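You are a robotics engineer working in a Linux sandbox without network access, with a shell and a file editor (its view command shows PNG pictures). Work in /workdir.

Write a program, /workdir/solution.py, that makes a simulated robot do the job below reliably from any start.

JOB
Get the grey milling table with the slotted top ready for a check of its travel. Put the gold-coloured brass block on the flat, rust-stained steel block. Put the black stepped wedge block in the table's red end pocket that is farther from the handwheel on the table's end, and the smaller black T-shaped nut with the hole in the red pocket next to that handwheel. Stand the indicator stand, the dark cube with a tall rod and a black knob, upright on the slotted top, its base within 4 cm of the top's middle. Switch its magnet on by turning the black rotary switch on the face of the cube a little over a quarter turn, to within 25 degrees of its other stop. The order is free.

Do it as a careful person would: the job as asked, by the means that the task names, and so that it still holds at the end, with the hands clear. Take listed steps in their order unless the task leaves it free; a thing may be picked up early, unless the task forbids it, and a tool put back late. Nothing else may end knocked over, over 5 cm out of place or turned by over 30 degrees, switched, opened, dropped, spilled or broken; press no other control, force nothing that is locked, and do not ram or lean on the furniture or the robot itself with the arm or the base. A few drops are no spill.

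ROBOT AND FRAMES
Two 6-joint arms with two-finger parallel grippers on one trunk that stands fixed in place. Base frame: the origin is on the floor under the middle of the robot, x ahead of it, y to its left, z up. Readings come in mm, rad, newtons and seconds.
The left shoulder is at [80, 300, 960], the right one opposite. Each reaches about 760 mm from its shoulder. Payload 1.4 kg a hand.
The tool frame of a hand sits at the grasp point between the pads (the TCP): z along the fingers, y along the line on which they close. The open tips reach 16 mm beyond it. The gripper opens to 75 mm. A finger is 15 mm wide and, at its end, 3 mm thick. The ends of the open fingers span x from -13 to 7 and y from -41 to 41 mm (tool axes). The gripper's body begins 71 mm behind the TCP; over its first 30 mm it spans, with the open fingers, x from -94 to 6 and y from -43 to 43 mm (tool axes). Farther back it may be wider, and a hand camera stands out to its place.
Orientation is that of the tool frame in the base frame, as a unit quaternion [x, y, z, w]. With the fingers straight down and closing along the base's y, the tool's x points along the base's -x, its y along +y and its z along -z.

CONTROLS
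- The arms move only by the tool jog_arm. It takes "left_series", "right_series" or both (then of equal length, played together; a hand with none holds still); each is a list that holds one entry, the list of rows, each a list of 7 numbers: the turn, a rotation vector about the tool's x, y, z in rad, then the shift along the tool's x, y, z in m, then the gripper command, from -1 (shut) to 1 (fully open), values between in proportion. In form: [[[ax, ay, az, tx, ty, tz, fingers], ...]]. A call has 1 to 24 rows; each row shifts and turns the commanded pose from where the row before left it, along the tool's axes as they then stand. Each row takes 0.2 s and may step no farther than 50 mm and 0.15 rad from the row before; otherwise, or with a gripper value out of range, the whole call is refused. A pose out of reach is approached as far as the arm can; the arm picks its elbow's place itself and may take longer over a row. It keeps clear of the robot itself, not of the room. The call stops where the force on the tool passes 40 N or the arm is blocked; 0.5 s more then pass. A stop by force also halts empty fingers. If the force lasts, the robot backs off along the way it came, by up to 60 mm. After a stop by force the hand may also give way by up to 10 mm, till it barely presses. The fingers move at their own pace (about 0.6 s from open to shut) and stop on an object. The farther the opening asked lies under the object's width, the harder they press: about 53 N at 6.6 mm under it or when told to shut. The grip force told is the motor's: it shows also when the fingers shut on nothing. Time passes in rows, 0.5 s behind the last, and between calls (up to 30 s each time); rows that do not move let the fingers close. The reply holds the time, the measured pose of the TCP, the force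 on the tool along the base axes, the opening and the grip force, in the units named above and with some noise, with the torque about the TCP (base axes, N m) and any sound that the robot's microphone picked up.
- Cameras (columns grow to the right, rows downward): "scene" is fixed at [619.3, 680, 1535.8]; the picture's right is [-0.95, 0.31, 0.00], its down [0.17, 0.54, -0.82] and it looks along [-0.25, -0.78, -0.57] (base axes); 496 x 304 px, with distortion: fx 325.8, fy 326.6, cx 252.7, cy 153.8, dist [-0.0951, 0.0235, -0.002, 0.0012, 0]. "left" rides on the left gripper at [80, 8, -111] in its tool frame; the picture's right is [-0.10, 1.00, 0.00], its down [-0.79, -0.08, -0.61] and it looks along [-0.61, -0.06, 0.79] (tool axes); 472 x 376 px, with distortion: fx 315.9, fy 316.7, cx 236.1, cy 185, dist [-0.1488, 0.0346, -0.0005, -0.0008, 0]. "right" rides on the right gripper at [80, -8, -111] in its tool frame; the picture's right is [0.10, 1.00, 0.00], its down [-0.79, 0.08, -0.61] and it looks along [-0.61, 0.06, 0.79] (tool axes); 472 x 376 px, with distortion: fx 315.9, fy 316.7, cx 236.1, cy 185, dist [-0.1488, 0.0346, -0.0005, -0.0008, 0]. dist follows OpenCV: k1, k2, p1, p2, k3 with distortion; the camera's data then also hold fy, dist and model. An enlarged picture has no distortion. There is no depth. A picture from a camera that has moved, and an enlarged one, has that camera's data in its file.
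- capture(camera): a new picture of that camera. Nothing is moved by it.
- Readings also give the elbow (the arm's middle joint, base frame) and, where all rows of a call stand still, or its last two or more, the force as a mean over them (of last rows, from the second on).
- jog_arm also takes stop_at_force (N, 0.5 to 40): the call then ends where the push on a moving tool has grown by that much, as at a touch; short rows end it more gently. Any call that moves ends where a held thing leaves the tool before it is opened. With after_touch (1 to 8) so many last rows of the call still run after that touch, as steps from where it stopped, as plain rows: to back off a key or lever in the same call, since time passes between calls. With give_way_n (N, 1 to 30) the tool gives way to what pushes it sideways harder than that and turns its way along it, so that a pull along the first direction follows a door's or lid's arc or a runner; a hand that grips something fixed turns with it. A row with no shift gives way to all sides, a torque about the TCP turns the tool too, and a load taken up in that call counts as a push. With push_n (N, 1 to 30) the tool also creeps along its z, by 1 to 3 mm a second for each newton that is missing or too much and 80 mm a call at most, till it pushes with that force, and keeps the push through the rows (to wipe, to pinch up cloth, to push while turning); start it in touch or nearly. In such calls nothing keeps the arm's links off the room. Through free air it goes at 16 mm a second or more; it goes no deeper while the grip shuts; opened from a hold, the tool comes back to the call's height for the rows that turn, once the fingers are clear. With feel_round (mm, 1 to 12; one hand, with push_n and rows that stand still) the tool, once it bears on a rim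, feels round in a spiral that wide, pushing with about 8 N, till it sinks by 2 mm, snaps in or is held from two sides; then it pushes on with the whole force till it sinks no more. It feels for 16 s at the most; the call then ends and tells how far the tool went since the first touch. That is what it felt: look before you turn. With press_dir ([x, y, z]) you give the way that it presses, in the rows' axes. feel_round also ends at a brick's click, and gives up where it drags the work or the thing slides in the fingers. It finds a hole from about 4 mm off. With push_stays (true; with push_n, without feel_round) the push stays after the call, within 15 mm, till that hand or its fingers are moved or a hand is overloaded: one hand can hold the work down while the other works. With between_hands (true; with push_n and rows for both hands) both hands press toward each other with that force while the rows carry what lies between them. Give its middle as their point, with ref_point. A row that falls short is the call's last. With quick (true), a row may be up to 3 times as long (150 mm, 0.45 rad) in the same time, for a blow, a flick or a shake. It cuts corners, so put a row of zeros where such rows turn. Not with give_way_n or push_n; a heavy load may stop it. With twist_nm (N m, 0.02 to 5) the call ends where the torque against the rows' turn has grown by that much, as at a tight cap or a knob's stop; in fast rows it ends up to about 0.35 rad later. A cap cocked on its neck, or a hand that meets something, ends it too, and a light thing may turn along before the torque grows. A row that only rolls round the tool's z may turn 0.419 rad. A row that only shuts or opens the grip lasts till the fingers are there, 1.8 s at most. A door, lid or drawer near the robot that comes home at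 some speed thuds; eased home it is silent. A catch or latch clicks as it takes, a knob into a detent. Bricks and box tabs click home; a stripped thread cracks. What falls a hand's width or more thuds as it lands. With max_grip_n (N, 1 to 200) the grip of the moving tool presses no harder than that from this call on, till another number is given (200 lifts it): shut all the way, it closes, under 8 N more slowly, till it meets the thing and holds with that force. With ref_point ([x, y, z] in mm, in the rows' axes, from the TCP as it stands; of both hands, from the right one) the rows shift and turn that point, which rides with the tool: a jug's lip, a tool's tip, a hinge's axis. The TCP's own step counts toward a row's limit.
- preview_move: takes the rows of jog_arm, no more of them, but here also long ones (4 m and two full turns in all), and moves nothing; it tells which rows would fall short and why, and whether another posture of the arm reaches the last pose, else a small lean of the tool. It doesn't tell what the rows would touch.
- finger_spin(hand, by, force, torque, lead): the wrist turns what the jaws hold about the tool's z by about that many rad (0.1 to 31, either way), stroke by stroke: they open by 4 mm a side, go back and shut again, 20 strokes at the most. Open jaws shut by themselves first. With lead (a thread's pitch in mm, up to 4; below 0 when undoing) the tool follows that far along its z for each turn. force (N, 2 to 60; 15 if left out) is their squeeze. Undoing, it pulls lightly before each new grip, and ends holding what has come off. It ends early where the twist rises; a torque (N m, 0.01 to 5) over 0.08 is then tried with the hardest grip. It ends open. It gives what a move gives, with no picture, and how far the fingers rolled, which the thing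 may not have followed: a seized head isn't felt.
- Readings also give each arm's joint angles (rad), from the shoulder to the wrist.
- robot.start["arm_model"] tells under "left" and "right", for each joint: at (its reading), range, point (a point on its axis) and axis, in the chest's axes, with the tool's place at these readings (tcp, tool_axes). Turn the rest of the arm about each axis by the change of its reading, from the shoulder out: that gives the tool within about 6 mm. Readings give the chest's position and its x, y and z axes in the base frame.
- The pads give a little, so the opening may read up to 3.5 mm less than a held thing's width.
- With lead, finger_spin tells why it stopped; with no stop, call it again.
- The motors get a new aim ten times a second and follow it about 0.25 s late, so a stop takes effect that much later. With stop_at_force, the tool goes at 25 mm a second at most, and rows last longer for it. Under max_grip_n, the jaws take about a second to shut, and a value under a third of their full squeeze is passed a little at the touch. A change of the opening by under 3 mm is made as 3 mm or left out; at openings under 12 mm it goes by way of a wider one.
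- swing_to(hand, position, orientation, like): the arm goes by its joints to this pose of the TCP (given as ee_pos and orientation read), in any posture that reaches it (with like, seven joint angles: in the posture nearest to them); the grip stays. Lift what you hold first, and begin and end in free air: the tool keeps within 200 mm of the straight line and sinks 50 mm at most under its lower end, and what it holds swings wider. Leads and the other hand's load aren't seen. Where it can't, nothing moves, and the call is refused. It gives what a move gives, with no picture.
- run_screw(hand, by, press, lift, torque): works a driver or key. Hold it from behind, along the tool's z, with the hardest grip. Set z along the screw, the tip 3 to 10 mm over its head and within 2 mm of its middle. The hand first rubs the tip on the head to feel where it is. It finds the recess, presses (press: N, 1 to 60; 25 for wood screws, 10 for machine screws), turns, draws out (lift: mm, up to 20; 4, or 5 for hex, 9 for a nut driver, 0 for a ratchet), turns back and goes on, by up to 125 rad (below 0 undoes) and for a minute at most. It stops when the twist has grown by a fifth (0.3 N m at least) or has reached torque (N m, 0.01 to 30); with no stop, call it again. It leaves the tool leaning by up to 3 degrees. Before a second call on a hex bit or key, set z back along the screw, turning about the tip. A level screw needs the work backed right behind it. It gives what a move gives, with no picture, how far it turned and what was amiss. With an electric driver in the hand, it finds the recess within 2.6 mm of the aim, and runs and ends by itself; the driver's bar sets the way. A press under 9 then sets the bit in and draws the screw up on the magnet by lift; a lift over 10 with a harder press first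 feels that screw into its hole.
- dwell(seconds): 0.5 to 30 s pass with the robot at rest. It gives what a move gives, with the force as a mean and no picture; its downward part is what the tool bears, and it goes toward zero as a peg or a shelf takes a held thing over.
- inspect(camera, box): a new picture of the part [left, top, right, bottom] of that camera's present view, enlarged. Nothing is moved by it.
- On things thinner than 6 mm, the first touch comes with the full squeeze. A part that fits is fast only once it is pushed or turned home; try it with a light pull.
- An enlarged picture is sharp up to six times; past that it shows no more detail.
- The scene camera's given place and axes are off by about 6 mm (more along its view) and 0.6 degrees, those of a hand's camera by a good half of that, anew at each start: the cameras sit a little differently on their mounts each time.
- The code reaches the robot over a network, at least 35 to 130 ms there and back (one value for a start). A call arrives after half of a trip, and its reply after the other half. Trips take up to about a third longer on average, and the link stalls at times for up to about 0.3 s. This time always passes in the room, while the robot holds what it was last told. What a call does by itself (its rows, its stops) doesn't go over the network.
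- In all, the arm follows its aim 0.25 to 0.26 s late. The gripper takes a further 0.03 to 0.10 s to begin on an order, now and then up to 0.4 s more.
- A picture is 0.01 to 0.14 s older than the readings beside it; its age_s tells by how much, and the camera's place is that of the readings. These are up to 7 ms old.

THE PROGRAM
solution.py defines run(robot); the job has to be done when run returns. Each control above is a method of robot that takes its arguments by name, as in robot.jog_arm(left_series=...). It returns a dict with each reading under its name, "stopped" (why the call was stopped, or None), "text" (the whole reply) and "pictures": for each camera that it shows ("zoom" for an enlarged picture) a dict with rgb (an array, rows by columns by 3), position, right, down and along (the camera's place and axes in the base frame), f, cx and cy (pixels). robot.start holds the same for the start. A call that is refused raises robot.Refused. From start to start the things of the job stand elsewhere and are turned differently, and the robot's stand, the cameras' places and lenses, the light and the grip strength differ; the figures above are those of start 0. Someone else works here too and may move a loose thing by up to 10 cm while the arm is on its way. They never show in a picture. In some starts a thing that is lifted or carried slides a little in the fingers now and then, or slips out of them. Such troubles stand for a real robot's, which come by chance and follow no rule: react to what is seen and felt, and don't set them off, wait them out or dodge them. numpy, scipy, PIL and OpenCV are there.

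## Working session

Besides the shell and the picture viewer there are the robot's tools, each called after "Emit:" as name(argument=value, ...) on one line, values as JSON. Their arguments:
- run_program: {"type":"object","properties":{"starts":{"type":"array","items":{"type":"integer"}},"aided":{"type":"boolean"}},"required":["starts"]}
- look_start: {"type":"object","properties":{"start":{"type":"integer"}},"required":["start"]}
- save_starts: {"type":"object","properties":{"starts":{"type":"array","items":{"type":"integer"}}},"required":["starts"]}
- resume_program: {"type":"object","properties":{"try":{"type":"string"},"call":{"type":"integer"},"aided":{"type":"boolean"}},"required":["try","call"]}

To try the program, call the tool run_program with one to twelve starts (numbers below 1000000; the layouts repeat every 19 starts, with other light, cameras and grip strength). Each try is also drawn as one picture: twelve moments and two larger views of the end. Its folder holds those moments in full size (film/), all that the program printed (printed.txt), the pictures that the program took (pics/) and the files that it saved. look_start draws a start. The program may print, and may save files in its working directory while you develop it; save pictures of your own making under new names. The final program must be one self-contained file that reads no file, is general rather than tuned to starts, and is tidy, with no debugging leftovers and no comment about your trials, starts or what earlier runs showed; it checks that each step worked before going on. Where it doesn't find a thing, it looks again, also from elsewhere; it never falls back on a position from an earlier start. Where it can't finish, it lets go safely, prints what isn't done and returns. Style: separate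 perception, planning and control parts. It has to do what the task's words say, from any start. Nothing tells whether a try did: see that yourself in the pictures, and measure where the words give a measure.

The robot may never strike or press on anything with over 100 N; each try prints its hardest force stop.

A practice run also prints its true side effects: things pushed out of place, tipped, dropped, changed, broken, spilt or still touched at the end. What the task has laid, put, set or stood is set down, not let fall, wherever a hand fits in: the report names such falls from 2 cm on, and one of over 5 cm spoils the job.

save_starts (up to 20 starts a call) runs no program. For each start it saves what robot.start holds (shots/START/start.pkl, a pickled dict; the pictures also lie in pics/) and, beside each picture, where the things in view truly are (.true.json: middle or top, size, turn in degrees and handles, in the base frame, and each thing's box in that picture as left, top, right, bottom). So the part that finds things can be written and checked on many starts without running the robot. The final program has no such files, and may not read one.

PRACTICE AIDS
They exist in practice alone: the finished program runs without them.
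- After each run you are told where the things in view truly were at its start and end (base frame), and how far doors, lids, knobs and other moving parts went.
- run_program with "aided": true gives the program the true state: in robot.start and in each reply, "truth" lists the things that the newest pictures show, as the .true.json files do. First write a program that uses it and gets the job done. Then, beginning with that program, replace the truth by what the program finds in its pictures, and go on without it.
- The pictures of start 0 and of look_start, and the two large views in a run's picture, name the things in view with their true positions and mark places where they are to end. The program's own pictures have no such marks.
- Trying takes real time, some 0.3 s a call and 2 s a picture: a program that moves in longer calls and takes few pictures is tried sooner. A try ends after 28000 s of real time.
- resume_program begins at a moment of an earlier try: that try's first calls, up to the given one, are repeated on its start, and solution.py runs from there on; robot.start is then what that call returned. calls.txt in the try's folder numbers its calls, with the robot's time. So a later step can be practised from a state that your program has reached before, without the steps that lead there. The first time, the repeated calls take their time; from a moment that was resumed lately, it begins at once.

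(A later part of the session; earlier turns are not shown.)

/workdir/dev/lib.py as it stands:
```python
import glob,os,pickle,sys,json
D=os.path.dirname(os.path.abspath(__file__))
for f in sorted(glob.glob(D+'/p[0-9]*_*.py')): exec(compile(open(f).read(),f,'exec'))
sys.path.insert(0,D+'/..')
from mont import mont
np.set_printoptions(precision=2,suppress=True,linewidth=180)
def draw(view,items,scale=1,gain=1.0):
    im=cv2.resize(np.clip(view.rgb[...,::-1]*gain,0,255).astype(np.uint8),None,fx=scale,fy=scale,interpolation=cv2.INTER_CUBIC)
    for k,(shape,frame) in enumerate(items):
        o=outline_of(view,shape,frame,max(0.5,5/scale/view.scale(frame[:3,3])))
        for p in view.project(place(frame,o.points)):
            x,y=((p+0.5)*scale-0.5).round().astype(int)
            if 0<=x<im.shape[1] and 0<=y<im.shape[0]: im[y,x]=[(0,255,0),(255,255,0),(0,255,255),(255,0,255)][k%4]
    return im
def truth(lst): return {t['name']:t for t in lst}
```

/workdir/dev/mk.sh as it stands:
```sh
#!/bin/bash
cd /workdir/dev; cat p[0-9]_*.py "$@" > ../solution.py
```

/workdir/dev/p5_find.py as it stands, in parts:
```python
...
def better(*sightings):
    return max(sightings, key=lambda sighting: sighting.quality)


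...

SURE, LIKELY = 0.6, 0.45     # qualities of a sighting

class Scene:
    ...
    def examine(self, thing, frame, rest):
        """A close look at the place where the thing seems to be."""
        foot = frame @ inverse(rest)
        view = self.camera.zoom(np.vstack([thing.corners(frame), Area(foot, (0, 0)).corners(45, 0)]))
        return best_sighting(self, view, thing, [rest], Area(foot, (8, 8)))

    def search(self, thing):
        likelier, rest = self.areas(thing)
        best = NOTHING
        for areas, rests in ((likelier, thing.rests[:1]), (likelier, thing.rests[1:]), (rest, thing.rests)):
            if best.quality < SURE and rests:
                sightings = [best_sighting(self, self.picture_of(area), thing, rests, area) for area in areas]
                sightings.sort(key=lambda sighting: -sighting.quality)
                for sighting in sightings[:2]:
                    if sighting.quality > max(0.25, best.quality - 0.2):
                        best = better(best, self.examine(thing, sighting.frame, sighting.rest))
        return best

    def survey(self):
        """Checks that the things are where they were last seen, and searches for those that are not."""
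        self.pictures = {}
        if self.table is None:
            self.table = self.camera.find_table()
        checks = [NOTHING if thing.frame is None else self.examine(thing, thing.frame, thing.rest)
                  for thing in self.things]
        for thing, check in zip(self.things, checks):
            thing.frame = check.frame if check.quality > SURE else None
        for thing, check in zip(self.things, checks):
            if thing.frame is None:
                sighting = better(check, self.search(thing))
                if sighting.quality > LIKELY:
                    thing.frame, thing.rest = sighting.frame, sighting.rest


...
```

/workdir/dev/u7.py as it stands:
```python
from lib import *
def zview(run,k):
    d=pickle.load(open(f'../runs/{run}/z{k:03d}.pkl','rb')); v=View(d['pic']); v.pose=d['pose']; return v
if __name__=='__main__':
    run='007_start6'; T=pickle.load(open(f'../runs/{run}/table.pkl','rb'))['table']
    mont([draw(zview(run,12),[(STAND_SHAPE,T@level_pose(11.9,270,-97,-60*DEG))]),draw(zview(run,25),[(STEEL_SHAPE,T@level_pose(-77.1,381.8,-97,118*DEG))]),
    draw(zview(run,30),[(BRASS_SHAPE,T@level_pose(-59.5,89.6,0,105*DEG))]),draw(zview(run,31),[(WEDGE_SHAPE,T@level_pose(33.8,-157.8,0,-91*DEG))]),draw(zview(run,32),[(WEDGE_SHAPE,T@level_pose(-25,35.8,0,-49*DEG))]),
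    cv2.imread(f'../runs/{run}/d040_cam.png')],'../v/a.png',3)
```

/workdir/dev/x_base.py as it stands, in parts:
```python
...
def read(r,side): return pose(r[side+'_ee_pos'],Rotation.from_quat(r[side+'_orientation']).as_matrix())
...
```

```bash
cd /workdir/dev; cat p9_job.py; cat u6.py u8.py; ls ../runs
```

```text
# ---------------------------------------------------------------- planning: where things go

def in_pocket(scene, thing, pocket):
    x, y, z = place(inverse(scene.table), thing.foot[:3, 3])
    return abs(x) < POCKET_HALF - 5 and pocket[0] + 6 < y < pocket[1] - 6 and z < 4 - POCKET_DEPTH


def pocket_placements(scene, thing, pocket):
    placements = []
    for x, yaw, aslant in grid((0, -25, 25, -48, 48), (0, 90, 180, 270), (0, -10, 10, -20, 20)):
        foot = level_pose(x, np.mean(pocket), -POCKET_DEPTH, (yaw + aslant) * DEG)
        slack = np.ptp(pocket) - np.ptp(thing.corners(foot @ thing.rest)[:, 1])
        if slack > 3:
            placements.append(Placement(scene.table @ foot, abs(x) / 80 + 12 / slack, POCKET_DEPTH + 18))
    return placements


def on_steel(scene):
    x, y, z = place(inverse(scene.steel.frame), scene.brass.foot[:3, 3])
    return abs(x) < 20 and abs(y) < 13 and abs(z - STEEL_HEIGHT) < 4


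def steel_placements(scene):
    placements = []
    for yaw in np.arange(0, 360, 15) * DEG:
        foot = level_pose(0, 0, STEEL_HEIGHT, yaw)
        overhang = (np.abs(scene.brass.corners(foot @ scene.brass.rest)[:, :2]) - (35, 25)).max()
        placements.append(Placement(scene.steel.frame @ foot, max(overhang + 6, 0) / 6))
    return placements


def stand_in_place(scene):
    offset = place(inverse(scene.table), scene.stand.foot[:3, 3]) - SLOTTED_MIDDLE
    return np.hypot(*offset[:2]) < 34 and abs(offset[2]) < 4


def stand_placements(scene, hands):
    """Places near the top's middle, turned so that a hand can work the switch."""
    offsets = [0 * X, *[18 * turn(Z * angle)[0] for angle in np.arange(0, 360, 45) * DEG]]
    feet = np.array([scene.table @ level_pose(*SLOTTED_MIDDLE + offset, yaw)
                     for offset in offsets for yaw in np.arange(0, 360, 10) * DEG])
    blocks = obstacles(scene, scene.stand)
    costs = np.min([switch_costs(hand.arm, feet @ level_pose(0, 0, 0, spare), blocks).min(1)
                    for hand in hands for spare in (0,)], 0).reshape(len(offsets), -1)
    costs = np.max([np.roll(costs, step, 1) for step in (-1, 0, 1)], 0).ravel()
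    costs += np.linalg.norm(place(inverse(scene.table), feet[:, :3, 3]) - SLOTTED_MIDDLE, axis=1) / 25
    return [Placement(foot, cost) for foot, cost in zip(feet, costs) if np.isfinite(cost)]


def stopovers(scene, thing):
    """Places on the top where a thing can be set down to be taken anew."""
    across = (0,) if thing is scene.stand else (-25.5, 25.5)
    return [Placement(scene.table @ level_pose(x, y, 0, yaw), 1.0)
            for x, y, yaw in grid(across, np.arange(-130, 131, 65), np.arange(0, 360, 20) * DEG)]


def obstacles(scene, thing):
    """All that is in the way but the thing."""
    blocks = furniture(scene.table)
    for other in scene.others(thing):
        blocks += blocks_of(other, other.frame, 6.0 if other is scene.stand else 2.0)
    return blocks


def park_pose(hand):
    """Swung outward, clear of the bench and of the fixed camera's view."""
    outward = 1 if hand.side == "left" else -1
    return from_polar(hand.arm, (outward * 55 * DEG, 225, hand.arm.base[2] + 130, 0, 25 * DEG, 0))


def viewpoints(scene, hand, target, count):
    """Free, unlike poses from which the hand's camera looks at the target from well above."""
    random = np.random.default_rng(0)
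    polar = to_polar(hand.arm, pose(target, FINGERS_DOWN)) * [1, 1, 1, 0, 0, 0]
    polar = polar + random.uniform((-0.6, -260, 0, -0.7, 0, 0), (0.6, -20, 0, 0.7, 0.7, 0), (3000, 6))
    polar[:, 2] = np.maximum(scene.table[2, 3], target[2]) + random.uniform(60, 150, len(polar))
    tools = from_polar(hand.arm, polar)
    cameras = tools @ hand.mount
    sight = np.einsum("nij,ni->nj", cameras[:, :3, :3], target - cameras[:, :3, 3])
    aside = np.linalg.norm(unit(sight) - unit(np.array([0, -0.25, 1])), axis=1)
    costs = 8 * aside + np.linalg.norm(sight, axis=1) / 150 + 2 * polar[:, 4]
    joints, room = hand.arm.solve(tools)
    usable = np.flatnonzero((room > 0.2) & (aside < 0.4))
    usable = usable[clearance(hand.arm, joints[usable], hand_balls(FULL_OPENING), obstacles(scene, None)) > 35]
    chosen = []
    for index in usable[np.argsort(costs[usable])]:
        if len(chosen) < count and all(np.linalg.norm(joints[index] - joints[other]) > 0.5 for other in chosen):
            chosen.append(index)
    return tools[chosen]


# ---------------------------------------------------------------- control: the job

class Moved(Failure):
    """A thing is not where the plan took it to be; its new place is known."""


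@dataclass
class Step:
    words: str
    thing: Thing
    needs: list        # the things that have to be found for it
    done: object
    goals: object = None


class Job:
    def __init__(self, robot):
        self.scene = scene = Scene(robot)
        self.hands = [Hand(robot, side) for side in ("left", "right")]
        self.parked, self.calibrated = [], []
        nut, wedge, brass, stand = scene.nut, scene.wedge, scene.brass, scene.stand
        self.steps = [
            Step("the nut in the pocket next to the handwheel", nut, [nut],
                 lambda: in_pocket(scene, nut, NEAR_POCKET), lambda: pocket_placements(scene, nut, NEAR_POCKET)),
            Step("the wedge in the pocket farther from the handwheel", wedge, [wedge],
                 lambda: in_pocket(scene, wedge, FAR_POCKET), lambda: pocket_placements(scene, wedge, FAR_POCKET)),
            Step("the brass block on the steel block", brass, [brass, scene.steel],
                 lambda: on_steel(scene), lambda: steel_placements(scene)),
            Step("the stand in the middle of the top", stand, [stand],
                 lambda: stand_in_place(scene), lambda: stand_placements(scene, self.hands)),
            Step("the magnet switched on", stand, [stand],
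                 lambda: scene.switch_turned is not None and scene.switch_turned > SWITCH_TRAVEL - 15 * DEG)]

    def open_steps(self):
        return [step for step in self.steps if any(thing.frame is None for thing in step.needs) or not step.done()]

    # Free moves

    def go(self, hand, tool, jaws=None):
        """Takes the hand there by a free path, with the other hand out of the way."""
        for other in self.hands:
            if other is not hand:
                self.park(other)
        if hand in self.parked:
            self.parked.remove(hand)
        self.route(hand, tool, jaws)

    def route(self, hand, tool, jaws):
        table, balls = self.scene.table, hand.balls()
        if jaws is not None:
            hand.jaws, balls = jaws, np.vstack([balls, hand_balls(jaws)])
        clutter = [Block(table, (-150, 600, -100), (900, 1200, -20)), Block(table, (190, -300, -100), (900, 1200, 60))]
        waypoints = plan_path(hand.arm, hand.aim, tool, balls, obstacles(self.scene, hand.load) + clutter,
                              bool(hand.load))
        hand.travel(waypoints, 16 if hand.load is self.scene.stand else 22 if hand.load else 30)

    def park(self, hand):
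        if hand not in self.parked:
            self.route(hand, park_pose(hand), FULL_OPENING)
            self.parked.append(hand)

    def leave_start(self, hand):
        """Up and back, and then aside; nothing is known of the bench yet."""
        start, parked = to_polar(hand.arm, hand.aim), to_polar(hand.arm, park_pose(hand))
        raised = np.array([start[0], start[1] - 25, max(start[2], parked[2] - 60), 0, 15 * DEG, 0])
        drawn_in = np.array([start[0], *parked[1:]])
        hand.jaws = FULL_OPENING
        hand.travel(np.array([start, raised, drawn_in, parked]), 30)
        self.parked.append(hand)

    def survey(self):
        for hand in self.hands:
            self.park(hand)
        self.scene.survey()

    def calibrate(self, hand):
        """Looks at the table from two poses before the hand comes near anything."""
        table = self.scene.table
        ends = place(table, [(0, 150, 0), (0, -150, 0)])
        poses = viewpoints(self.scene, hand, ends[np.linalg.norm(ends - hand.arm.base, axis=1).argmin()], 6)
        seen = 0
        for tool in poses:
            self.go(hand, tool, FULL_OPENING)
            seen += hand.look(self.scene)[1]
            if seen >= 2:
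                self.calibrated.append(hand)
                return
        raise Failure(f"the {hand.side} camera does not make out the table")

    # Taking and setting down

    def watch(self, hand, thing, tolerance):
        """Looks at the thing again; it has to be about where it was."""
        before = thing.frame
        if not hand.look_at(self.scene, thing):
            raise Failure(f"the {thing.name} is not where it was")
        change = difference(thing.frame, before)
        if np.linalg.norm(change[:3]) > tolerance or abs(change[5]) > 15 * DEG:
            raise Moved(f"the {thing.name} has moved")

    def take(self, hand, thing, grasp):
        self.go(hand, standing_off(thing.foot @ grasp.taking), grasp.opening)
        self.watch(hand, thing, 12)
        tool = thing.foot @ grasp.taking
        hand.settle(standing_off(tool), 2.5)
        hand.line(shifted(tool, Z * 5))
        self.watch(hand, thing, 6)
        hand.line(thing.foot @ grasp.taking)
        hand.settle(thing.foot @ grasp.taking)
        thing.frame = thing.foot @ level_pose(0, 0, 0, grasp.skew) @ thing.rest
        in_hand = inverse(thing.foot) @ hand.tool
        hand.set_jaws(0)
        if abs(hand.opening - grasp.grip.width) > 9:
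            raise Failure(f"the grip on the {thing.name} missed")
        across = grasp.tool[:3, 1]
        in_hand[:3, 3] += across * (across @ (grasp.tool[:3, 3] - in_hand[:3, 3]))
        hand.load, hand.grasp = thing, Grasp(in_hand, grasp.grip, grasp.cost)

    def check_load(self, hand):
        if hand.opening < 5:
            thing, hand.load = hand.load, None
            raise Failure(f"the {thing.name} slipped out")

    def lift(self, hand, thing):
        height = 25 + POCKET_DEPTH * any(in_pocket(self.scene, thing, pocket) for pocket in (FAR_POCKET, NEAR_POCKET))
        tool = thing.foot @ hand.grasp.tool
        shift = way_out(thing, thing.foot, height + TABLE_HEIGHT * (thing is self.scene.stand), obstacles(self.scene, thing))
        if shift.any():
            hand.line(shifted(tool, Z * 2))
            hand.settle(shifted(tool, Z * 2))
            hand.line(shifted(tool, Z * 2 + shift), 4)
        tool = shifted(tool, shift + Z * height)
        hand.line(tool)
        hand.settle(tool, 4)
        thing.frame = None
        self.check_load(hand)

    def set_down(self, hand, placement):
        scene, thing = self.scene, hand.load
        foot, base = placement.foot, scene.table
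        self.go(hand, shifted(foot, Z * placement.lift) @ hand.grasp.tool)
        self.check_load(hand)
        if np.linalg.norm(foot[:3, 3] - scene.steel.foot[:3, 3]) < 30:
            on_top = inverse(scene.steel.frame) @ foot
            self.watch(hand, scene.steel, 15)
            foot = scene.steel.frame @ on_top
        elif thing is not scene.stand:
            hand.look(scene)
        tool = foot @ hand.grasp.tool
        hand.settle(shifted(tool, Z * placement.lift), 1.5)
        if thing is scene.stand:
            hand.line(shifted(tool, -Z * 12), 4)
        else:
            hand.line(shifted(tool, Z * 5), 6)
            hand.settle(shifted(tool, Z * 5))
            hand.line(shifted(tool, -Z), 3)
            hand.settle(shifted(tool, -Z * 0.5), 1.5)
        self.check_load(hand)
        thing.frame = foot @ thing.rest
        hand.set_jaws(hand.grasp.release + 20 * (thing is scene.stand))
        hand.load = None
        if thing is scene.stand:
            hand.lag = np.zeros(6)
        hand.line(shifted(tool, Z * 12))
        hand.line(standing_off(shifted(tool, Z * 10)))
        hand.set_jaws(hand.grasp.opening)
        self.watch(hand, thing, 25)

    def bring(self, thing, leg):
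        if leg.hand not in self.calibrated:
            self.calibrate(leg.hand)
            return
        self.take(leg.hand, thing, leg.grasp)
        self.lift(leg.hand, thing)
        self.set_down(leg.hand, leg.placement)

    # The switch

    def look_at_switch(self, hand):
        scene, stand = self.scene, self.scene.stand
        view = hand.picture()
        fit, sighting = fit_thing(view, hand.doubt(), stand, stand.frame, scene.blockers(stand))
        if sighting.quality < LIKELY:
            raise Failure("the stand is not where it was")
        hand.learn(view, fit)
        turned, stand.frame, support = fit_switch(view, sighting.frame)
        if support < LIKELY:
            raise Failure("the switch cannot be made out")
        scene.switch_turned = turned

    def switch_on(self):
        scene, stand = self.scene, self.scene.stand
        blocks = obstacles(scene, stand)
        costs = np.array([switch_costs(hand.arm, stand.frame[None], blocks)[0] for hand in self.hands])
        if not np.isfinite(costs.min()):
            raise Failure("no hand reaches the switch")
        which, tilt = np.unravel_index(costs.argmin(), costs.shape)
        hand, grasp = self.hands[which], switch_grasp(SWITCH_TILTS[tilt])
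        if hand not in self.calibrated:
            self.calibrate(hand)

        def tool(turned, back=0.0):
            return blade_pose(stand.frame, turned) @ grasp @ pose(-Z * back)

        self.go(hand, tool(scene.switch_turned or 0.0, 35), 50)
        self.look_at_switch(hand)
        hand.line(tool(scene.switch_turned, 16))
        hand.settle(tool(scene.switch_turned, 16), 2)
        self.look_at_switch(hand)
        turned = scene.switch_turned
        hand.jaws = SWITCH_OPENING
        hand.line(tool(turned), 4)
        hand.settle(tool(turned))
        hand.set_jaws(0)
        for angle in np.linspace(turned, SWITCH_TRAVEL + 2 * DEG, 6)[1:]:
            hand.follow([tool(part) for part in np.linspace(turned, angle, 5)[1:]])
            hand.settle(tool(angle), 3)
            turned = angle
        hand.set_jaws(SWITCH_OPENING)
        hand.line(tool(turned, 25), 6)
        hand.set_jaws(50)
        self.look_at_switch(hand)

    # The whole job

    def advance(self):
        """Does one part of the first open step that can be worked on."""
        scene = self.scene
        for step in self.open_steps():
            if any(thing.frame is None for thing in step.needs):
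                continue
            if step.goals is None:
                if stand_in_place(scene):
                    return self.switch_on()
                continue
            blocks = obstacles(scene, step.thing)
            loose = blocks[len(furniture(scene.table)):]
            goals = vacant(step.thing, step.goals(), [block for block in loose if block.frame is not scene.steel.frame])
            legs = plan_legs(step.thing, self.hands, goals, vacant(step.thing, stopovers(scene, step.thing), loose), blocks)
            if legs:
                return self.bring(step.thing, legs[0])
        raise Failure("no open step can be worked on")

    def recover(self):
        for hand in self.hands:
            if hand not in self.parked:
                hand.load = None
                hand.set_jaws(hand.opening + 10)
                hand.line(standing_off(hand.aim))

    def work(self):
        for hand in self.hands:
            self.leave_start(hand)
        self.survey()
        failures = 0
        while failures < 3:
            try:
                if not self.open_steps():
                    self.survey()
                    if not self.open_steps():
                        return
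                self.advance()
            except Failure as failure:
                print(f"Trying again: {failure}.")
                failures += 1
                if not isinstance(failure, Moved):
                    self.recover()
                    self.survey()


def run(robot):
    job = Job(robot)
    job.work()
    for step in job.open_steps():
        print(f"Not done: {step.words}.")
from lib import *
import time
NM={'brass block':'brass block','steel block':'steel block','wedge block':'step block','T-nut':'T-slot nut','indicator stand':'magnetic indicator stand'}
def setup(n):
    class R: start=pickle.load(open(f'../shots/{n}/start.pkl','rb'))
    th=truth(json.load(open(f'../shots/{n}/pics/000_scene.true.json'))['things'])
    for k in ('left','right'):
        for a,b in truth(json.load(open(f'../shots/{n}/pics/000_{k}.true.json'))['things']).items(): th.setdefault(a,b)
    job=Job(R); sc=job.scene; sc.table=pose(np.array(th['slotted table top']['top'])+[0,4,0])
    for t in sc.things:
        tr=th.get(NM[t.name])
        if tr: t.frame=level_pose(*tr['centre'][:2],tr['foot_top_z'][0],tr['yaw']*DEG); t.rest=np.eye(4)
    return job
def dry(job,paths=False):
    sc=job.scene; out=[]
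    def bring(thing,l):
        p=to_polar(l.hand.arm,thing.foot@l.grasp.tool); loc=place(inverse(sc.table),l.placement.foot[:3,3])
        out.append('%s:%s%.0f/t%.0f%s c%.0f>(%d,%d,%d)'%(thing.name[:3],l.hand.side[0],l.grasp.grip.width,p[4]/DEG,'/s%.0f'%(l.grasp.skew/DEG) if l.grasp.skew else '',l.cost,*loc[:2].round(),round(yaw_of(l.placement.foot)/DEG)))
        thing.frame=l.placement.foot@thing.rest
    job.bring=bring; job.switch_on=lambda:setattr(sc,'switch_turned',2)
    try:
        while job.open_steps() and len(out)<12: job.advance()
    except Failure as f: out.append('FAIL %s %s'%(f,[s.thing.name for s in job.open_steps()]))
    return out
if __name__=='__main__':
  for n in map(int,sys.argv[1:]):
    t=time.time(); print(n,*dry(setup(n)),round(time.time()-t),flush=True)
# offline survey on saved zooms: per area best sighting, true vs false quality
from u7 import *
import time
NM={'brass block':'brass block','steel block':'steel block','wedge block':'step block','T-nut':'T-slot nut','indicator stand':'magnetic indicator stand'}
class Replay:
    def __init__(s,run):
        s.views=[]
        for f in sorted(glob.glob(f'../runs/{run}/z*.pkl'))[4:int(os.environ.get('NZ',40))]:
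            d=pickle.load(open(f,'rb')); s.views.append(d)
    def zoom(s,points):
        c=np.r_[points.min(0),points.max(0)]
        def cost(d):
            v=View(d['pic']); v.pose=d['pose']; px=v.project(points); out=np.maximum(np.maximum(-px,px-v.size),0).max()
            return out/100-np.log(v.focal[0])
        d=min(s.views,key=cost); v=View(d['pic']); v.pose=d['pose']; return v
def scene_of(run):
    D=pickle.load(open(f'../runs/{run}/table.pkl','rb')); sc=Scene(None); sc.table=T=D['table']; sc.camera=Replay(run); th=D['truth']
    fwd=T@inverse(pose((np.array(th['left red pocket']['top'])+th['right red pocket']['top'])/2+[0,0,16]))
    tr={t:fwd@level_pose(*th[NM[t.name]]['centre'][:2],th[NM[t.name]]['foot_top_z'][0],th[NM[t.name]]['yaw']*DEG) for t in sc.things if NM[t.name] in th}
    return sc,tr
if __name__=='__main__':
  for run in sys.argv[1:]:
    sc,tr=scene_of(run); print(run)
    for t in sc.things:
        if t not in tr: continue
        t0=time.time(); out=[]
        for a in sc.areas(t)[0]:
            s=best_sighting(sc,sc.picture_of(a),t,t.rests[:1],a)
            if s.frame is None: continue
            good=np.linalg.norm(s.frame[:3,3]-tr[t][:3,3])<4 and abs(wrap(yaw_of(s.frame)-yaw_of(tr[t]),t.period))<0.2
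            out.append((s.quality,good,s))
        out.sort(key=lambda o:-o[0]); t1=time.time()-t0
        ex=[sc.examine(t,o[2].frame,o[2].rest).quality for o in out[:3]]
        print('  %-6s'%t.name[:5],' '.join('%s%.2f'%('*' if g else '',q) for q,g,_ in out),'| close',np.round(ex,2),'%.0fs'%t1)
        t.frame,t.rest=tr[t],np.eye(4)
002_start4
002_start9
003_start4
004_start0
005_start12
005_start14
005_start15
005_start16
005_start9
006_start15
006_start19
007_start6
```

```bash
cd /workdir/dev; python3 - <<'E'
s=open('p5_find.py').read()
s=s.replace("""                        best = better(best, self.examine(thing, sighting.frame, sighting.rest))
""","""                        close = self.examine(thing, sighting.frame, sighting.rest)
                        if thing is self.stand and close.quality > 0.4:
                            close.quality = max(close.quality, sighting.quality)
                        best = better(best, close)
""")
s=s.replace("thing.frame = check.frame if check.quality > SURE else None","thing.frame = check.frame if check.quality > (0.5 if thing is self.stand else SURE) else None")
s=s.replace("SURE, LIKELY = 0.6, 0.45 ","SURE, LIKELY = 0.62, 0.5 ")
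open('p5_find.py','w').write(s)
E
./mk.sh x_debug.py
```

```text
(no output)
```

Emit:
run_program(starts=[6,0,9], aided=true)

```text
start 6: the program ran to its end; ended at 106 s after 56 calls; force stops 1, the hardest at 43 N; side effects: slide table is still touched; picture: runs/008_start6/film.png
truly, at the start (base frame, mm): brass block middle [470.0, 15.0, 990.0], turned -75.0 degrees; steel block middle [452.0, 308.0, 890.0], turned 118.0 degrees; step block middle [504.0, -39.0, 992.0], turned -49.0 degrees; left red pocket top [529.0, 119.0, 961.0], turned -90.0 degrees; T-slot nut middle [563.0, -184.0, 984.0], turned -88.0 degrees; right red pocket top [529.0, -269.0, 961.0], turned -90.0 degrees; magnetic indicator stand middle [541.0, 196.0, 992.0], turned -61.0 degrees; slotted table top top [529.0, -78.0, 977.0], turned -90.0 degrees; right wing screw middle [428.0, -116.0, 946.0], turned to 0.0 degrees (shut 0.0, open 180.0); end handwheel middle [528.0, -353.0, 954.0], turned to 0.5 degrees (shut 0.0, open 360.0); front handwheel middle [361.0, -64.0, 911.0], turned to -2.8 degrees (shut 0.0, open 360.0); front handwheel grip middle [318.0, -34.0, 898.0], turned to -0.9 degrees (shut 0.0, open 360.0); stand arm middle [551.0, 206.0, 985.0], turned to -0.0 degrees (shut 0.0, open 360.0); stand clamp middle [541.0, 196.0, 1012.0], slid to -0.0 (shut -10.0, open 75.0); cross slide table middle [507.0, -70.0, 905.0], turned -90.0 degrees; clamp knob middle [557.0, 172.0, 1012.0], turned to 180.0 degrees (shut 0.0, open 180.0)
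truly, at the end (base frame, mm): brass block middle [469.0, 15.0, 990.0], turned -75.0 degrees; steel block middle [452.0, 308.0, 890.0], turned 118.0 degrees; step block middle [503.0, -39.0, 992.0], turned -49.0 degrees; left red pocket top [529.0, 119.0, 961.0], turned -90.0 degrees; T-slot nut middle [531.0, -270.0, 968.0], turned -90.0 degrees; right red pocket top [528.0, -269.0, 961.0], turned -90.0 degrees; magnetic indicator stand middle [541.0, 196.0, 992.0], turned -61.0 degrees; slotted table top top [529.0, -78.0, 977.0], turned -90.0 degrees; end handwheel middle [528.0, -353.0, 954.0], turned to 0.5 degrees (shut 0.0, open 360.0); slotted table middle [529.0, -87.0, 960.0], slid to -0.0 (shut -95.0, open 115.0); right wing screw middle [428.0, -116.0, 946.0], turned to -0.0 degrees (shut 0.0, open 180.0); saddle middle [528.0, -70.0, 931.0], slid to -0.0 (shut -25.0, open 75.0); cross slide table middle [507.0, -70.0, 905.0], turned -90.0 degrees; front handwheel middle [361.0, -64.0, 911.0], turned to -2.9 degrees (shut 0.0, open 360.0); front handwheel grip middle [318.0, -34.0, 897.0], turned to -0.9 degrees (shut 0.0, open 360.0); digital caliper middle [761.0, -47.0, 884.0], turned -156.0 degrees
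truly, parts that move: right wing screw turns from 0 (shut) to 180 (open) degrees: 0 at the start, 0 to 0 on the way, -0 at the end; end handwheel turns from 0 (shut) to 360 (open) degrees: 0.5 at the start, 0.5 to 0.5 on the way, 0.5 at the end; front handwheel turns from 0 (shut) to 360 (open) degrees: -2.8 at the start, -2.9 to -2.8 on the way, -2.9 at the end; front handwheel grip turns from 0 (shut) to 360 (open) degrees: -0.9 at the start, -0.9 to -0.9 on the way, -0.9 at the end; stand arm turns from 0 (shut) to 360 (open) degrees: -0 at the start, -0 to -0 on the way, -0 at the end; stand clamp slides from -10 (shut) to 75 (open) mm: -0 at the start, -0 to -0 on the way, -0 at the end; clamp knob turns from 0 (shut) to 180 (open) degrees: 180 at the start, 180 to 180 on the way, 180 at the end; slotted table slides from -95 (shut) to 115 (open) mm: -0 at the start, -0 to -0 on the way, -0 at the end
Trying again: the T-nut is not where it was.
tion.py", line 1493, in follow
    self.send([nudged(self.calibration.reading_for(tool), self.lag) for tool in tools], **options)
    ~~~~~~~~~^^^^^^^^^^^^^^^^^^^^^^^^^^^^^^^^^^^^^^^^^^^^^^^^^^^^^^^^^^^^^^^^^^^^^^^^^^^^^^^^^^^^^
  File "solution.py", line 1971, in g
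    r=f(*a,**k)
  File "solution.py", line 1490, in send
    raise Stopped(f"the {self.side} hand stopped: {reply['stopped']}")
<run_path>.Stopped: the right hand stopped: stopped in row 5 (right hand): the force on the tool passed its limit at 43 N (the readings are from after the stop); the commanded pose is now the measured one

start 0: the program ran to its end; ended at 343 s after 192 calls; force stops 0; side effects: none; picture: runs/008_start0/film.png
truly, at the start (base frame, mm): brass block middle [500.0, -30.0, 990.0], turned -90.0 degrees; steel block middle [430.0, 170.0, 890.0], turned -90.0 degrees; step block middle [500.0, -130.0, 992.0], turned -88.0 degrees; left red pocket top [529.0, 70.0, 961.0], turned -90.0 degrees; T-slot nut middle [500.0, -220.0, 984.0], turned -90.0 degrees; right red pocket top [528.0, -318.0, 961.0], turned -90.0 degrees; magnetic indicator stand middle [550.0, 230.0, 992.0], turned -90.0 degrees; slotted table top top [529.0, -128.0, 977.0], turned -90.0 degrees; magnet switch middle [514.0, 229.0, 906.0], turned to 0.0 degrees (shut 0.0, open 100.0); right wing screw middle [427.0, -166.0, 946.0], turned to 0.0 degrees (shut 0.0, open 180.0); front handwheel middle [361.0, -114.0, 911.0], turned to -1.4 degrees (shut 0.0, open 360.0); front handwheel grip middle [318.0, -84.0, 898.0], turned to -0.3 degrees (shut 0.0, open 360.0); end handwheel middle [528.0, -403.0, 954.0], turned to 0.4 degrees (shut 0.0, open 360.0); left wing screw middle [427.0, -75.0, 946.0], turned to 0.0 degrees (shut 0.0, open 180.0); cross slide table middle [507.0, -120.0, 905.0], turned -90.0 degrees; stand arm middle [563.0, 234.0, 985.0], turned to -0.0 degrees (shut 0.0, open 360.0)
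truly, at the end (base frame, mm): brass block middle [503.0, -32.0, 990.0], turned -92.0 degrees; steel block middle [430.0, 170.0, 890.0], turned -90.0 degrees; step block middle [479.0, 68.0, 976.0], turned -10.0 degrees; left red pocket top [529.0, 70.0, 961.0], turned -90.0 degrees; T-slot nut middle [526.0, -321.0, 968.0], turned -91.0 degrees; right red pocket top [528.0, -318.0, 961.0], turned -90.0 degrees; magnetic indicator stand middle [550.0, 230.0, 992.0], turned -90.0 degrees; slotted table top top [528.0, -128.0, 977.0], turned -90.0 degrees; magnet switch middle [514.0, 229.0, 906.0], turned to 0.0 degrees (shut 0.0, open 100.0); end handwheel middle [528.0, -403.0, 954.0], turned to 0.5 degrees (shut 0.0, open 360.0); end handwheel grip middle [546.0, -447.0, 927.0], turned to -0.0 degrees (shut 0.0, open 360.0); right wing screw middle [427.0, -166.0, 946.0], turned to 0.0 degrees (shut 0.0, open 180.0); stand clamp middle [550.0, 230.0, 1012.0], slid to -0.0 (shut -10.0, open 75.0); front handwheel middle [361.0, -114.0, 911.0], turned to -1.5 degrees (shut 0.0, open 360.0); stand arm middle [563.0, 234.0, 985.0], turned to -0.0 degrees (shut 0.0, open 360.0)
truly, parts that move: magnet switch turns from 0 (shut) to 100 (open) degrees: 0 at the start, 0 to 0 on the way, 0 at the end; right wing screw turns from 0 (shut) to 180 (open) degrees: 0 at the start, 0 to 0 on the way, 0 at the end; front handwheel turns from 0 (shut) to 360 (open) degrees: -1.4 at the start, -1.5 to -1.4 on the way, -1.5 at the end; front handwheel grip turns from 0 (shut) to 360 (open) degrees: -0.3 at the start, -0.3 to -0.3 on the way, -0.3 at the end; end handwheel turns from 0 (shut) to 360 (open) degrees: 0.4 at the start, 0.4 to 0.5 on the way, 0.5 at the end; left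 wing screw turns from 0 (shut) to 180 (open) degrees: 0 at the start, 0 to 0 on the way, 0 at the end; stand arm turns from 0 (shut) to 360 (open) degrees: -0 at the start, -0 to -0 on the way, -0 at the end; slotted table slides from -95 (shut) to 115 (open) mm: -0 at the start, -0 to -0 on the way, -0 at the end
Trying again: there is no free path.
Trying again: there is no free path.
Trying again: there is no free path.
Not done: the brass block on the steel block.
Not done: the stand in the middle of the top.
Not done: the magnet switched on.

start 9: the program ran to its end; ended at 545 s after 233 calls; force stops 0; side effects: none; picture: runs/008_start9/film.png
truly, at the start (base frame, mm): brass block middle [602.0, -39.0, 990.0], turned 65.0 degrees; steel block middle [454.0, 108.0, 890.0], turned -83.0 degrees; step block middle [603.0, -241.0, 992.0], turned -108.0 degrees; left red pocket top [578.0, 19.0, 961.0], turned -90.0 degrees; T-slot nut middle [600.0, -318.0, 984.0], turned 17.0 degrees; right red pocket top [578.0, -369.0, 961.0], turned -90.0 degrees; magnetic indicator stand middle [614.0, 164.0, 992.0], turned 39.0 degrees; slotted table top top [578.0, -178.0, 977.0], turned -90.0 degrees; magnet switch middle [637.0, 136.0, 906.0], turned to 0.0 degrees (shut 0.0, open 100.0); front handwheel middle [411.0, -164.0, 911.0], turned to -1.6 degrees (shut 0.0, open 360.0); front handwheel grip middle [367.0, -134.0, 898.0], turned to -0.4 degrees (shut 0.0, open 360.0); stand arm middle [603.0, 172.0, 985.0], turned to -0.0 degrees (shut 0.0, open 360.0); stand clamp middle [614.0, 164.0, 1012.0], slid to -0.0 (shut -10.0, open 75.0); cross slide table middle [556.0, -170.0, 905.0], turned -90.0 degrees; clamp knob middle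 [635.0, 184.0, 1012.0], turned to 180.0 degrees (shut 0.0, open 180.0); slotted table middle [578.0, -187.0, 960.0], slid to -0.0 (shut -95.0, open 115.0)
truly, at the end (base frame, mm): brass block middle [600.0, -39.0, 990.0], turned 68.0 degrees; steel block middle [454.0, 108.0, 890.0], turned -83.0 degrees; step block middle [553.0, 19.0, 976.0], turned -90.0 degrees; left red pocket top [578.0, 19.0, 961.0], turned -90.0 degrees; T-slot nut middle [581.0, -372.0, 968.0], turned -1.0 degrees; right red pocket top [578.0, -369.0, 961.0], turned -90.0 degrees; magnetic indicator stand middle [614.0, 164.0, 992.0], turned 39.0 degrees; slotted table top top [578.0, -178.0, 977.0], turned -90.0 degrees; magnet switch middle [637.0, 136.0, 906.0], turned to 0.0 degrees (shut 0.0, open 100.0); end handwheel middle [578.0, -453.0, 954.0], turned to 0.7 degrees (shut 0.0, open 360.0); front handwheel middle [411.0, -164.0, 911.0], turned to -1.7 degrees (shut 0.0, open 360.0); front handwheel grip middle [367.0, -134.0, 898.0], turned to -0.4 degrees (shut 0.0, open 360.0); end handwheel grip middle [596.0, -497.0, 927.0], turned to 0.1 degrees (shut 0.0, open 360.0)
truly, parts that move: magnet switch turns from 0 (shut) to 100 (open) degrees: 0 at the start, 0 to 0 on the way, 0 at the end; front handwheel turns from 0 (shut) to 360 (open) degrees: -1.6 at the start, -1.7 to -1.6 on the way, -1.7 at the end; front handwheel grip turns from 0 (shut) to 360 (open) degrees: -0.4 at the start, -0.4 to -0.4 on the way, -0.4 at the end; stand arm turns from 0 (shut) to 360 (open) degrees: -0 at the start, -0 to -0 on the way, -0 at the end; stand clamp slides from -10 (shut) to 75 (open) mm: -0 at the start, -0 to -0 on the way, -0 at the end; clamp knob turns from 0 (shut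) to 180 (open) degrees: 180 at the start, 180 to 180 on the way, 180 at the end; slotted table slides from -95 (shut) to 115 (open) mm: -0 at the start, -0 to -0 on the way, -0 at the end; saddle slides from -25 (shut) to 75 (open) mm: -0 at the start, -0 to -0 on the way, -0 at the end
Trying again: the T-nut is not where it was.
Trying again: there is no free path.
Trying again: there is no free path.
Not done: the nut in the pocket next to the handwheel.
Not done: the wedge in the pocket farther from the handwheel.
Not done: the brass block on the steel block.
Not done: the stand in the middle of the top.
Not done: the magnet switched on.
```

```bash
ls /workdir/runs
```

```text
002_start4
002_start9
003_start4
004_start0
005_start12
005_start14
005_start15
005_start16
005_start9
006_start15
006_start19
007_start6
008_start0
008_start6
008_start9
```

```bash
cd /workdir/runs/008_start6; cut -c1-220 log.txt | head -90
```

```text
[1 6s]     l 24 at [ 188.4  484.1 1049.8] c-r [ 0.6  0.  -0.6] [-0.1  0.1  0.1] lag [0. 0. 0.] F [ 1.3 -2.1 -0.7] open 75.0
[2 13s]     r 24 at [ 189.7 -485.4 1049.4] c-r [-0.6  0.9 -0.2] [0.2 0.1 0.1] lag [0. 0. 0.] F [ 1.6 -1.2  0.5] open 75.0
[7 30s] table [533.7 -78.  978. ] 0.1
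[12 53s]   examine indicator stand 0.50 [ 12.1 270.4 -97.1] err [ 0.1 -0.6  0.4] 2 tilt 0
[13 55s]   examine indicator stand 0.52 [ 11.9 269.9 -97.2] err [-0.1 -1.1  0.3] 1 tilt 0
[14 65s]   examine steel block 0.83 [-77.3 382.3 -97.3] err [-0.3 -0.7 -0.3] 0 tilt 0
[15 66s]   examine steel block 0.82 [-77.4 382.3 -97.3] err [-0.4 -0.7 -0.3] 0 tilt 0
[22 79s]   examine brass block 0.84 [-59.2  90.2  -0.1] err [-0.2  0.2 -0.6] -0 tilt 0
[23 96s]   examine wedge block 0.83 [-24.9  36.   -0. ] err [ 0.1 -0.  -0. ] 1 tilt 0
[24 106s]   examine T-nut 0.80 [  34.3 -108.9    0. ] err [0.3 0.1 0. ] 0 tilt 0
[24 106s] survey [('indic', (12.0, 270.0, -97.0, -59)), ('steel', (-77.0, 382.0, -97.0, 118)), ('brass', (-59.0, 90.0, -0.0, 105)), ('wedge', (-25.0, 36.0, -0.0, -48)), ('T-nut', (34.0, -109.0, 0.0, 93))]
[24 107s] plan T-nut right cost 6.1 width 22 tilt 35 head -10 to [   0. -196.  -16.] 90 goal
[24 107s] == calibrate
[25 114s]     r 21 at [ 488.3 -239.5 1051.1] c-r [-0.3  3.3 -2.2] [0.2 0.4 0.6] lag [0. 0. 0.] F [-6.2 -1.1 -3.9] open 75.0
[26 116s] mount [  76.6   -4.2 -104.8]
[26 117s]   camera OK 0.93 462 [ 8.  -9.3  3.5] [-3.2  1.2  3.6] sd [15.1 17.5 17.8] [2.1 3.5 2.9]
[27 121s]     r 6 at [ 449.2 -227.2 1058.8] c-r [-1.1 -0.3  2. ] [ 0.1 -0.6 -0.2] lag [0. 0. 0.] F [6.3 1.6 4. ] open 75.0
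[28 122s]   camera OK 0.93 447 [-0.3  0.7 -1.8] [-0.1 -0.   0.2] sd [1.6 2.  2.4] [0.4 0.4 0.3]
[28 123s] plan T-nut right cost 6.1 width 22 tilt 35 head -10 to [   0. -196.  -16.] 90 goal
[28 123s] == take
[29 126s]     r 6 at [ 541.7 -189.6 1040.7] c-r [ 1.1  1.7 -2.8] [-0.2  0.3 -0.4] lag [0. 0. 0.] F [-6.6 -2.1 -3.5] open 50.0
[30 128s]   camera OK 0.92 394 [-0.  -0.6  0.9] [0.  0.1 0. ] sd [1.5 1.9 2. ] [0.3 0.3 0.3]
[30 129s]   thing T-nut 0.85 (0.85) 61 cam [-0.   0.   0.1] [0. 0. 0.] moved [-0.7  0.2 -0.1] -0 err [-0.4  0.2 -0.1] 0 tilt 0
[31 131s]     r 1 at [ 542.  -187.1 1039.6] c-r [ 0.5  1.4 -4.8] [-0.2  0.5 -0.3] lag [ 0.5  2.1 -3. ] F [-7.7 -3.8 -4.4] open 50.0
[32 133s]     r 6 at [ 559.9 -183.8 1007.3] c-r [ 1.  -1.1 -7.7] [-0.3  0.5 -0. ] lag [ 0.5  2.1 -3. ] F [-0.2  0.6  0.7] open 50.0
[33 135s]   camera OK 0.91 413 [ 0.4  1.9 -0.5] [-0.1 -0.1  0.1] sd [1.  1.2 1.2] [0.2 0.2 0.2]
[33 135s]   thing T-nut 0.87 (0.87) 74 cam [-0.1  0.1  0.1] [-0.  0. -0.] moved [ 0.2 -0.2 -0.2] -0 err [-0.1 -0.  -0.3] 0 tilt 0
[34 138s]     r 3 at [ 559.7 -182.5 1000. ] c-r [ 1.4 -2.6 -5.5] [-0.2  0.1 -0.3] lag [ 0.5  2.1 -3. ] F [-0.1  0.5  1.1] open 50.0
[35 140s]     r 1 at [ 561.4 -186.9  997.3] c-r [ 0.4 -2.  -4.9] [-0.1  0.2  0.1] lag [ 1.2 -1.7 -5. ] F [4.7 1.8 2.8] open 50.0
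[36 141s]     r 1 at [ 561.6 -187.   996.6] c-r [-0.5 -2.  -4.1] [-0.   0.2  0.5] lag [ 0.5 -1.9 -4.9] F [ 1.3 -0.3  1.7] open 50.0
[37 142s]     r 1 at [ 561.6 -187.2  996.6] c-r [-1.3 -1.9 -3.4] [-0.   0.1  0.5] lag [-0.3 -2.  -4.2] F [0.4 0.8 2. ] open 50.0
[38 143s]     r 1 at [ 561.7 -187.7  995.8] c-r [-2.2 -1.4 -2. ] [-0.   0.5  0.1] lag [-1.1 -2.  -3.5] F [8.2 3.1 4.4] open 50.0
[39 145s]     r 1 at [ 561.4 -188.2  995.5] c-r [-1.9 -0.9 -1.7] [-0.2  0.3  0.2] lag [-1.1 -2.  -3.5] F [0.  0.8 0.5] open 21.3
[39 145s] == lift
[40 147s]     r 4 at [ 559.7 -188.8 1020.1] c-r [ 1.1 -0.3 -2.8] [0.  0.4 0.2] lag [-1.1 -2.  -3.5] F [-4.8 -1.1 -3.5] open 21.3
[40 147s] == set_down
[41 151s]     r 6 at [ 526.3 -276.  1004.5] c-r [0.6 0.1 6.4] [ 0.4 -1.1  0.1] lag [-1.1 -2.  -3.5] F [9.1 1.2 2.7] open 21.3
[42 153s]   camera OK 0.92 249 [-0.7  0.3 -0.9] [ 0.1 -0.1  0.2] sd [1.5 1.5 1.5] [0.3 0.3 0.3]
[43 155s]     r 1 at [ 526.8 -274.5 1006.9] c-r [ 2.  -0.1 10.2] [ 0.3 -1.4 -0.1] lag [ 0.8 -0.6  2.9] F [-1.6  0.5 -3.1] open 21.3
[44 156s]     r 1 at [ 528.9 -273.5 1015.4] c-r [ 1.  -0.7  7.5] [ 0.1 -1.   0. ] lag [ 1.8 -0.2  8.7] F [ 0.2  0.2 -2. ] open 21.3
[45 157s]     r 1 at [ 528.9 -273.8 1015.5] c-r [ 0.4 -0.7  6.4] [ 0.  -0.9  0. ] lag [ 1.2 -0.6  7.7] F [ 5.1 -0.3  0.7] open 21.3
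[46 159s]     r 1 at [ 528.9 -273.  1015.5] c-r [-0.2 -1.7  5.3] [-0.  -0.7  0. ] lag [ 0.6 -0.7  6.6] F [ 2.8 -0.1 -0.3] open 21.3
[47 162s]     r 7 at [ 529.6 -273.6  988.9] c-r [-0.9 -1.   2.9] [-0.  -0.7  0. ] lag [ 0.6 -0.7  6.6] F [4.  0.8 1.8] open 21.3
[48 163s]     r 1 at [ 528.7 -273.9  985.9] c-r [-1.2 -1.   2.9] [-0.2 -0.7  0. ] lag [-0.6 -1.   3.6] F [2.2 0.  1.3] open 21.3
[49 165s]     r 4 at [ 528.4 -273.4  980.5] c-r [-0.9 -1.5  2.3] [-0.3 -0.3 -0. ] lag [-0.6 -1.   3.6] F [4.5 1.  2.3] open 21.3
[50 174s]     r 1 at [ 528.4 -272.9  980. ] c-r [-0.9 -2.   2.7] [-0.5 -0.2 -0.1] lag [-0.6 -1.   3.6] F [3.7 0.  1.8] open 22.1
[51 176s]     r 3 at [ 528.3 -273.2  980.6] c-r [-0.9 -1.7 15.2] [-0.5 -0.9 -0.1] lag [-0.6 -1.   3.6] F [-4.2 -0.3 -9.7] open 22.1
[52 179s]     r 6 at [ 526.3 -272.9  982.9] c-r [-17.7  -1.9  51.1] [-0.4 -1.6 -0.1] lag [-0.6 -1.   3.6] F [  0.9  -0.7 -26. ] open 22.1
[53 186s]     r 1 at [ 526.8 -272.6  983.2] c-r [-18.3  -2.1  50.9] [-0.5 -2.2 -0. ] lag [-0.6 -1.   3.6] F [  4.1  -0.4 -22.5] open 22.3
[54 188s]   camera OK 0.90 227 [ 2.2 -1.1 -2.8] [-0.1 -0.   0.1] sd [0.8 0.8 0.8] [0.2 0.2 0.2]
[54 188s]   thing T-nut 0.43 (0.83) 50 cam [-0.  0. -0.] [-0. -0. -0.] moved [2.3 0.3 0. ] 0 err [ 0.3 -0.7  0. ] 0 tilt 0
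[54 189s] FAILURE Failure the T-nut is not where it was
[54 189s] == recover
[55 198s]     r 1 at [ 529.  -273.9  980.5] c-r [-18.3  -2.   50.9] [-0.5 -2.4 -0. ] lag [-0.6 -1.   3.6] F [  4.9   0.4 -21.5] open 22.3
[56 201s] STOPPED time_s: 105.7
left_ee_pos: [188.1, 483.8, 1049.3]
left_orientation: [-0.45, 0.866, 0.101, 0.193]
left_contact_force: [0.5, -0.6, 0.0]
left_ft_torque: [0.0, 0.0, 0.02]
left_opening: 75.0
left_gripper_force: 0.0
left_joint angles: [-0.962, -0.377, 0.0, 1.864, 1.216, 1.571, -0.002]
left_elbow: [16.2, 237.0, 1205.8]
right_ee_pos: [526.0, -269.6, 983.7]
right_orientation: [0.037, 0.955, 0.023, 0.295]
r
[56 201s] FAILURE Stopped the right hand stopped: stopped in row 5 (right hand): the force on the tool passed its limit at 43 N (the readings are from after the stop); the commanded pose is now the measured one
[56 201s] Traceback (most recent call last):
  File "solution.py", line 1915, in work
    self.advance()
    ~~~~~~~~~~~~^^
  File "solution.py", line 1894, in advance
    return self.bring(step.thing, legs[0])
           ~~~~~~~~~~^^^^^^^^^^^^^^^^^^^^^
  File "solution.py", line 1828, in bring
    self.set_down(leg.hand, leg.placement)
    ~~~~~~~~~~~~~^^^^^^^^^^^^^^^^^^^^^^^^^
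  File "solution.py", line 1971, in g
    r=f(*a,**k)
  File "solution.py", line 1820, in set_down
    self.watch(hand, thing, 25)
    ~~~~~~~~~~^^^^^^^^^^^^^^^^^
  File "solution.py", line 1749, in watch
    raise Failure(f"the {thing.name} is not where it was")
<run_path>.Failure: the T-nut is not where it was

During handling of the above exception, another exception occurred:

Traceback (most recent call last):
  File "solution.py", line 2015, in run
```

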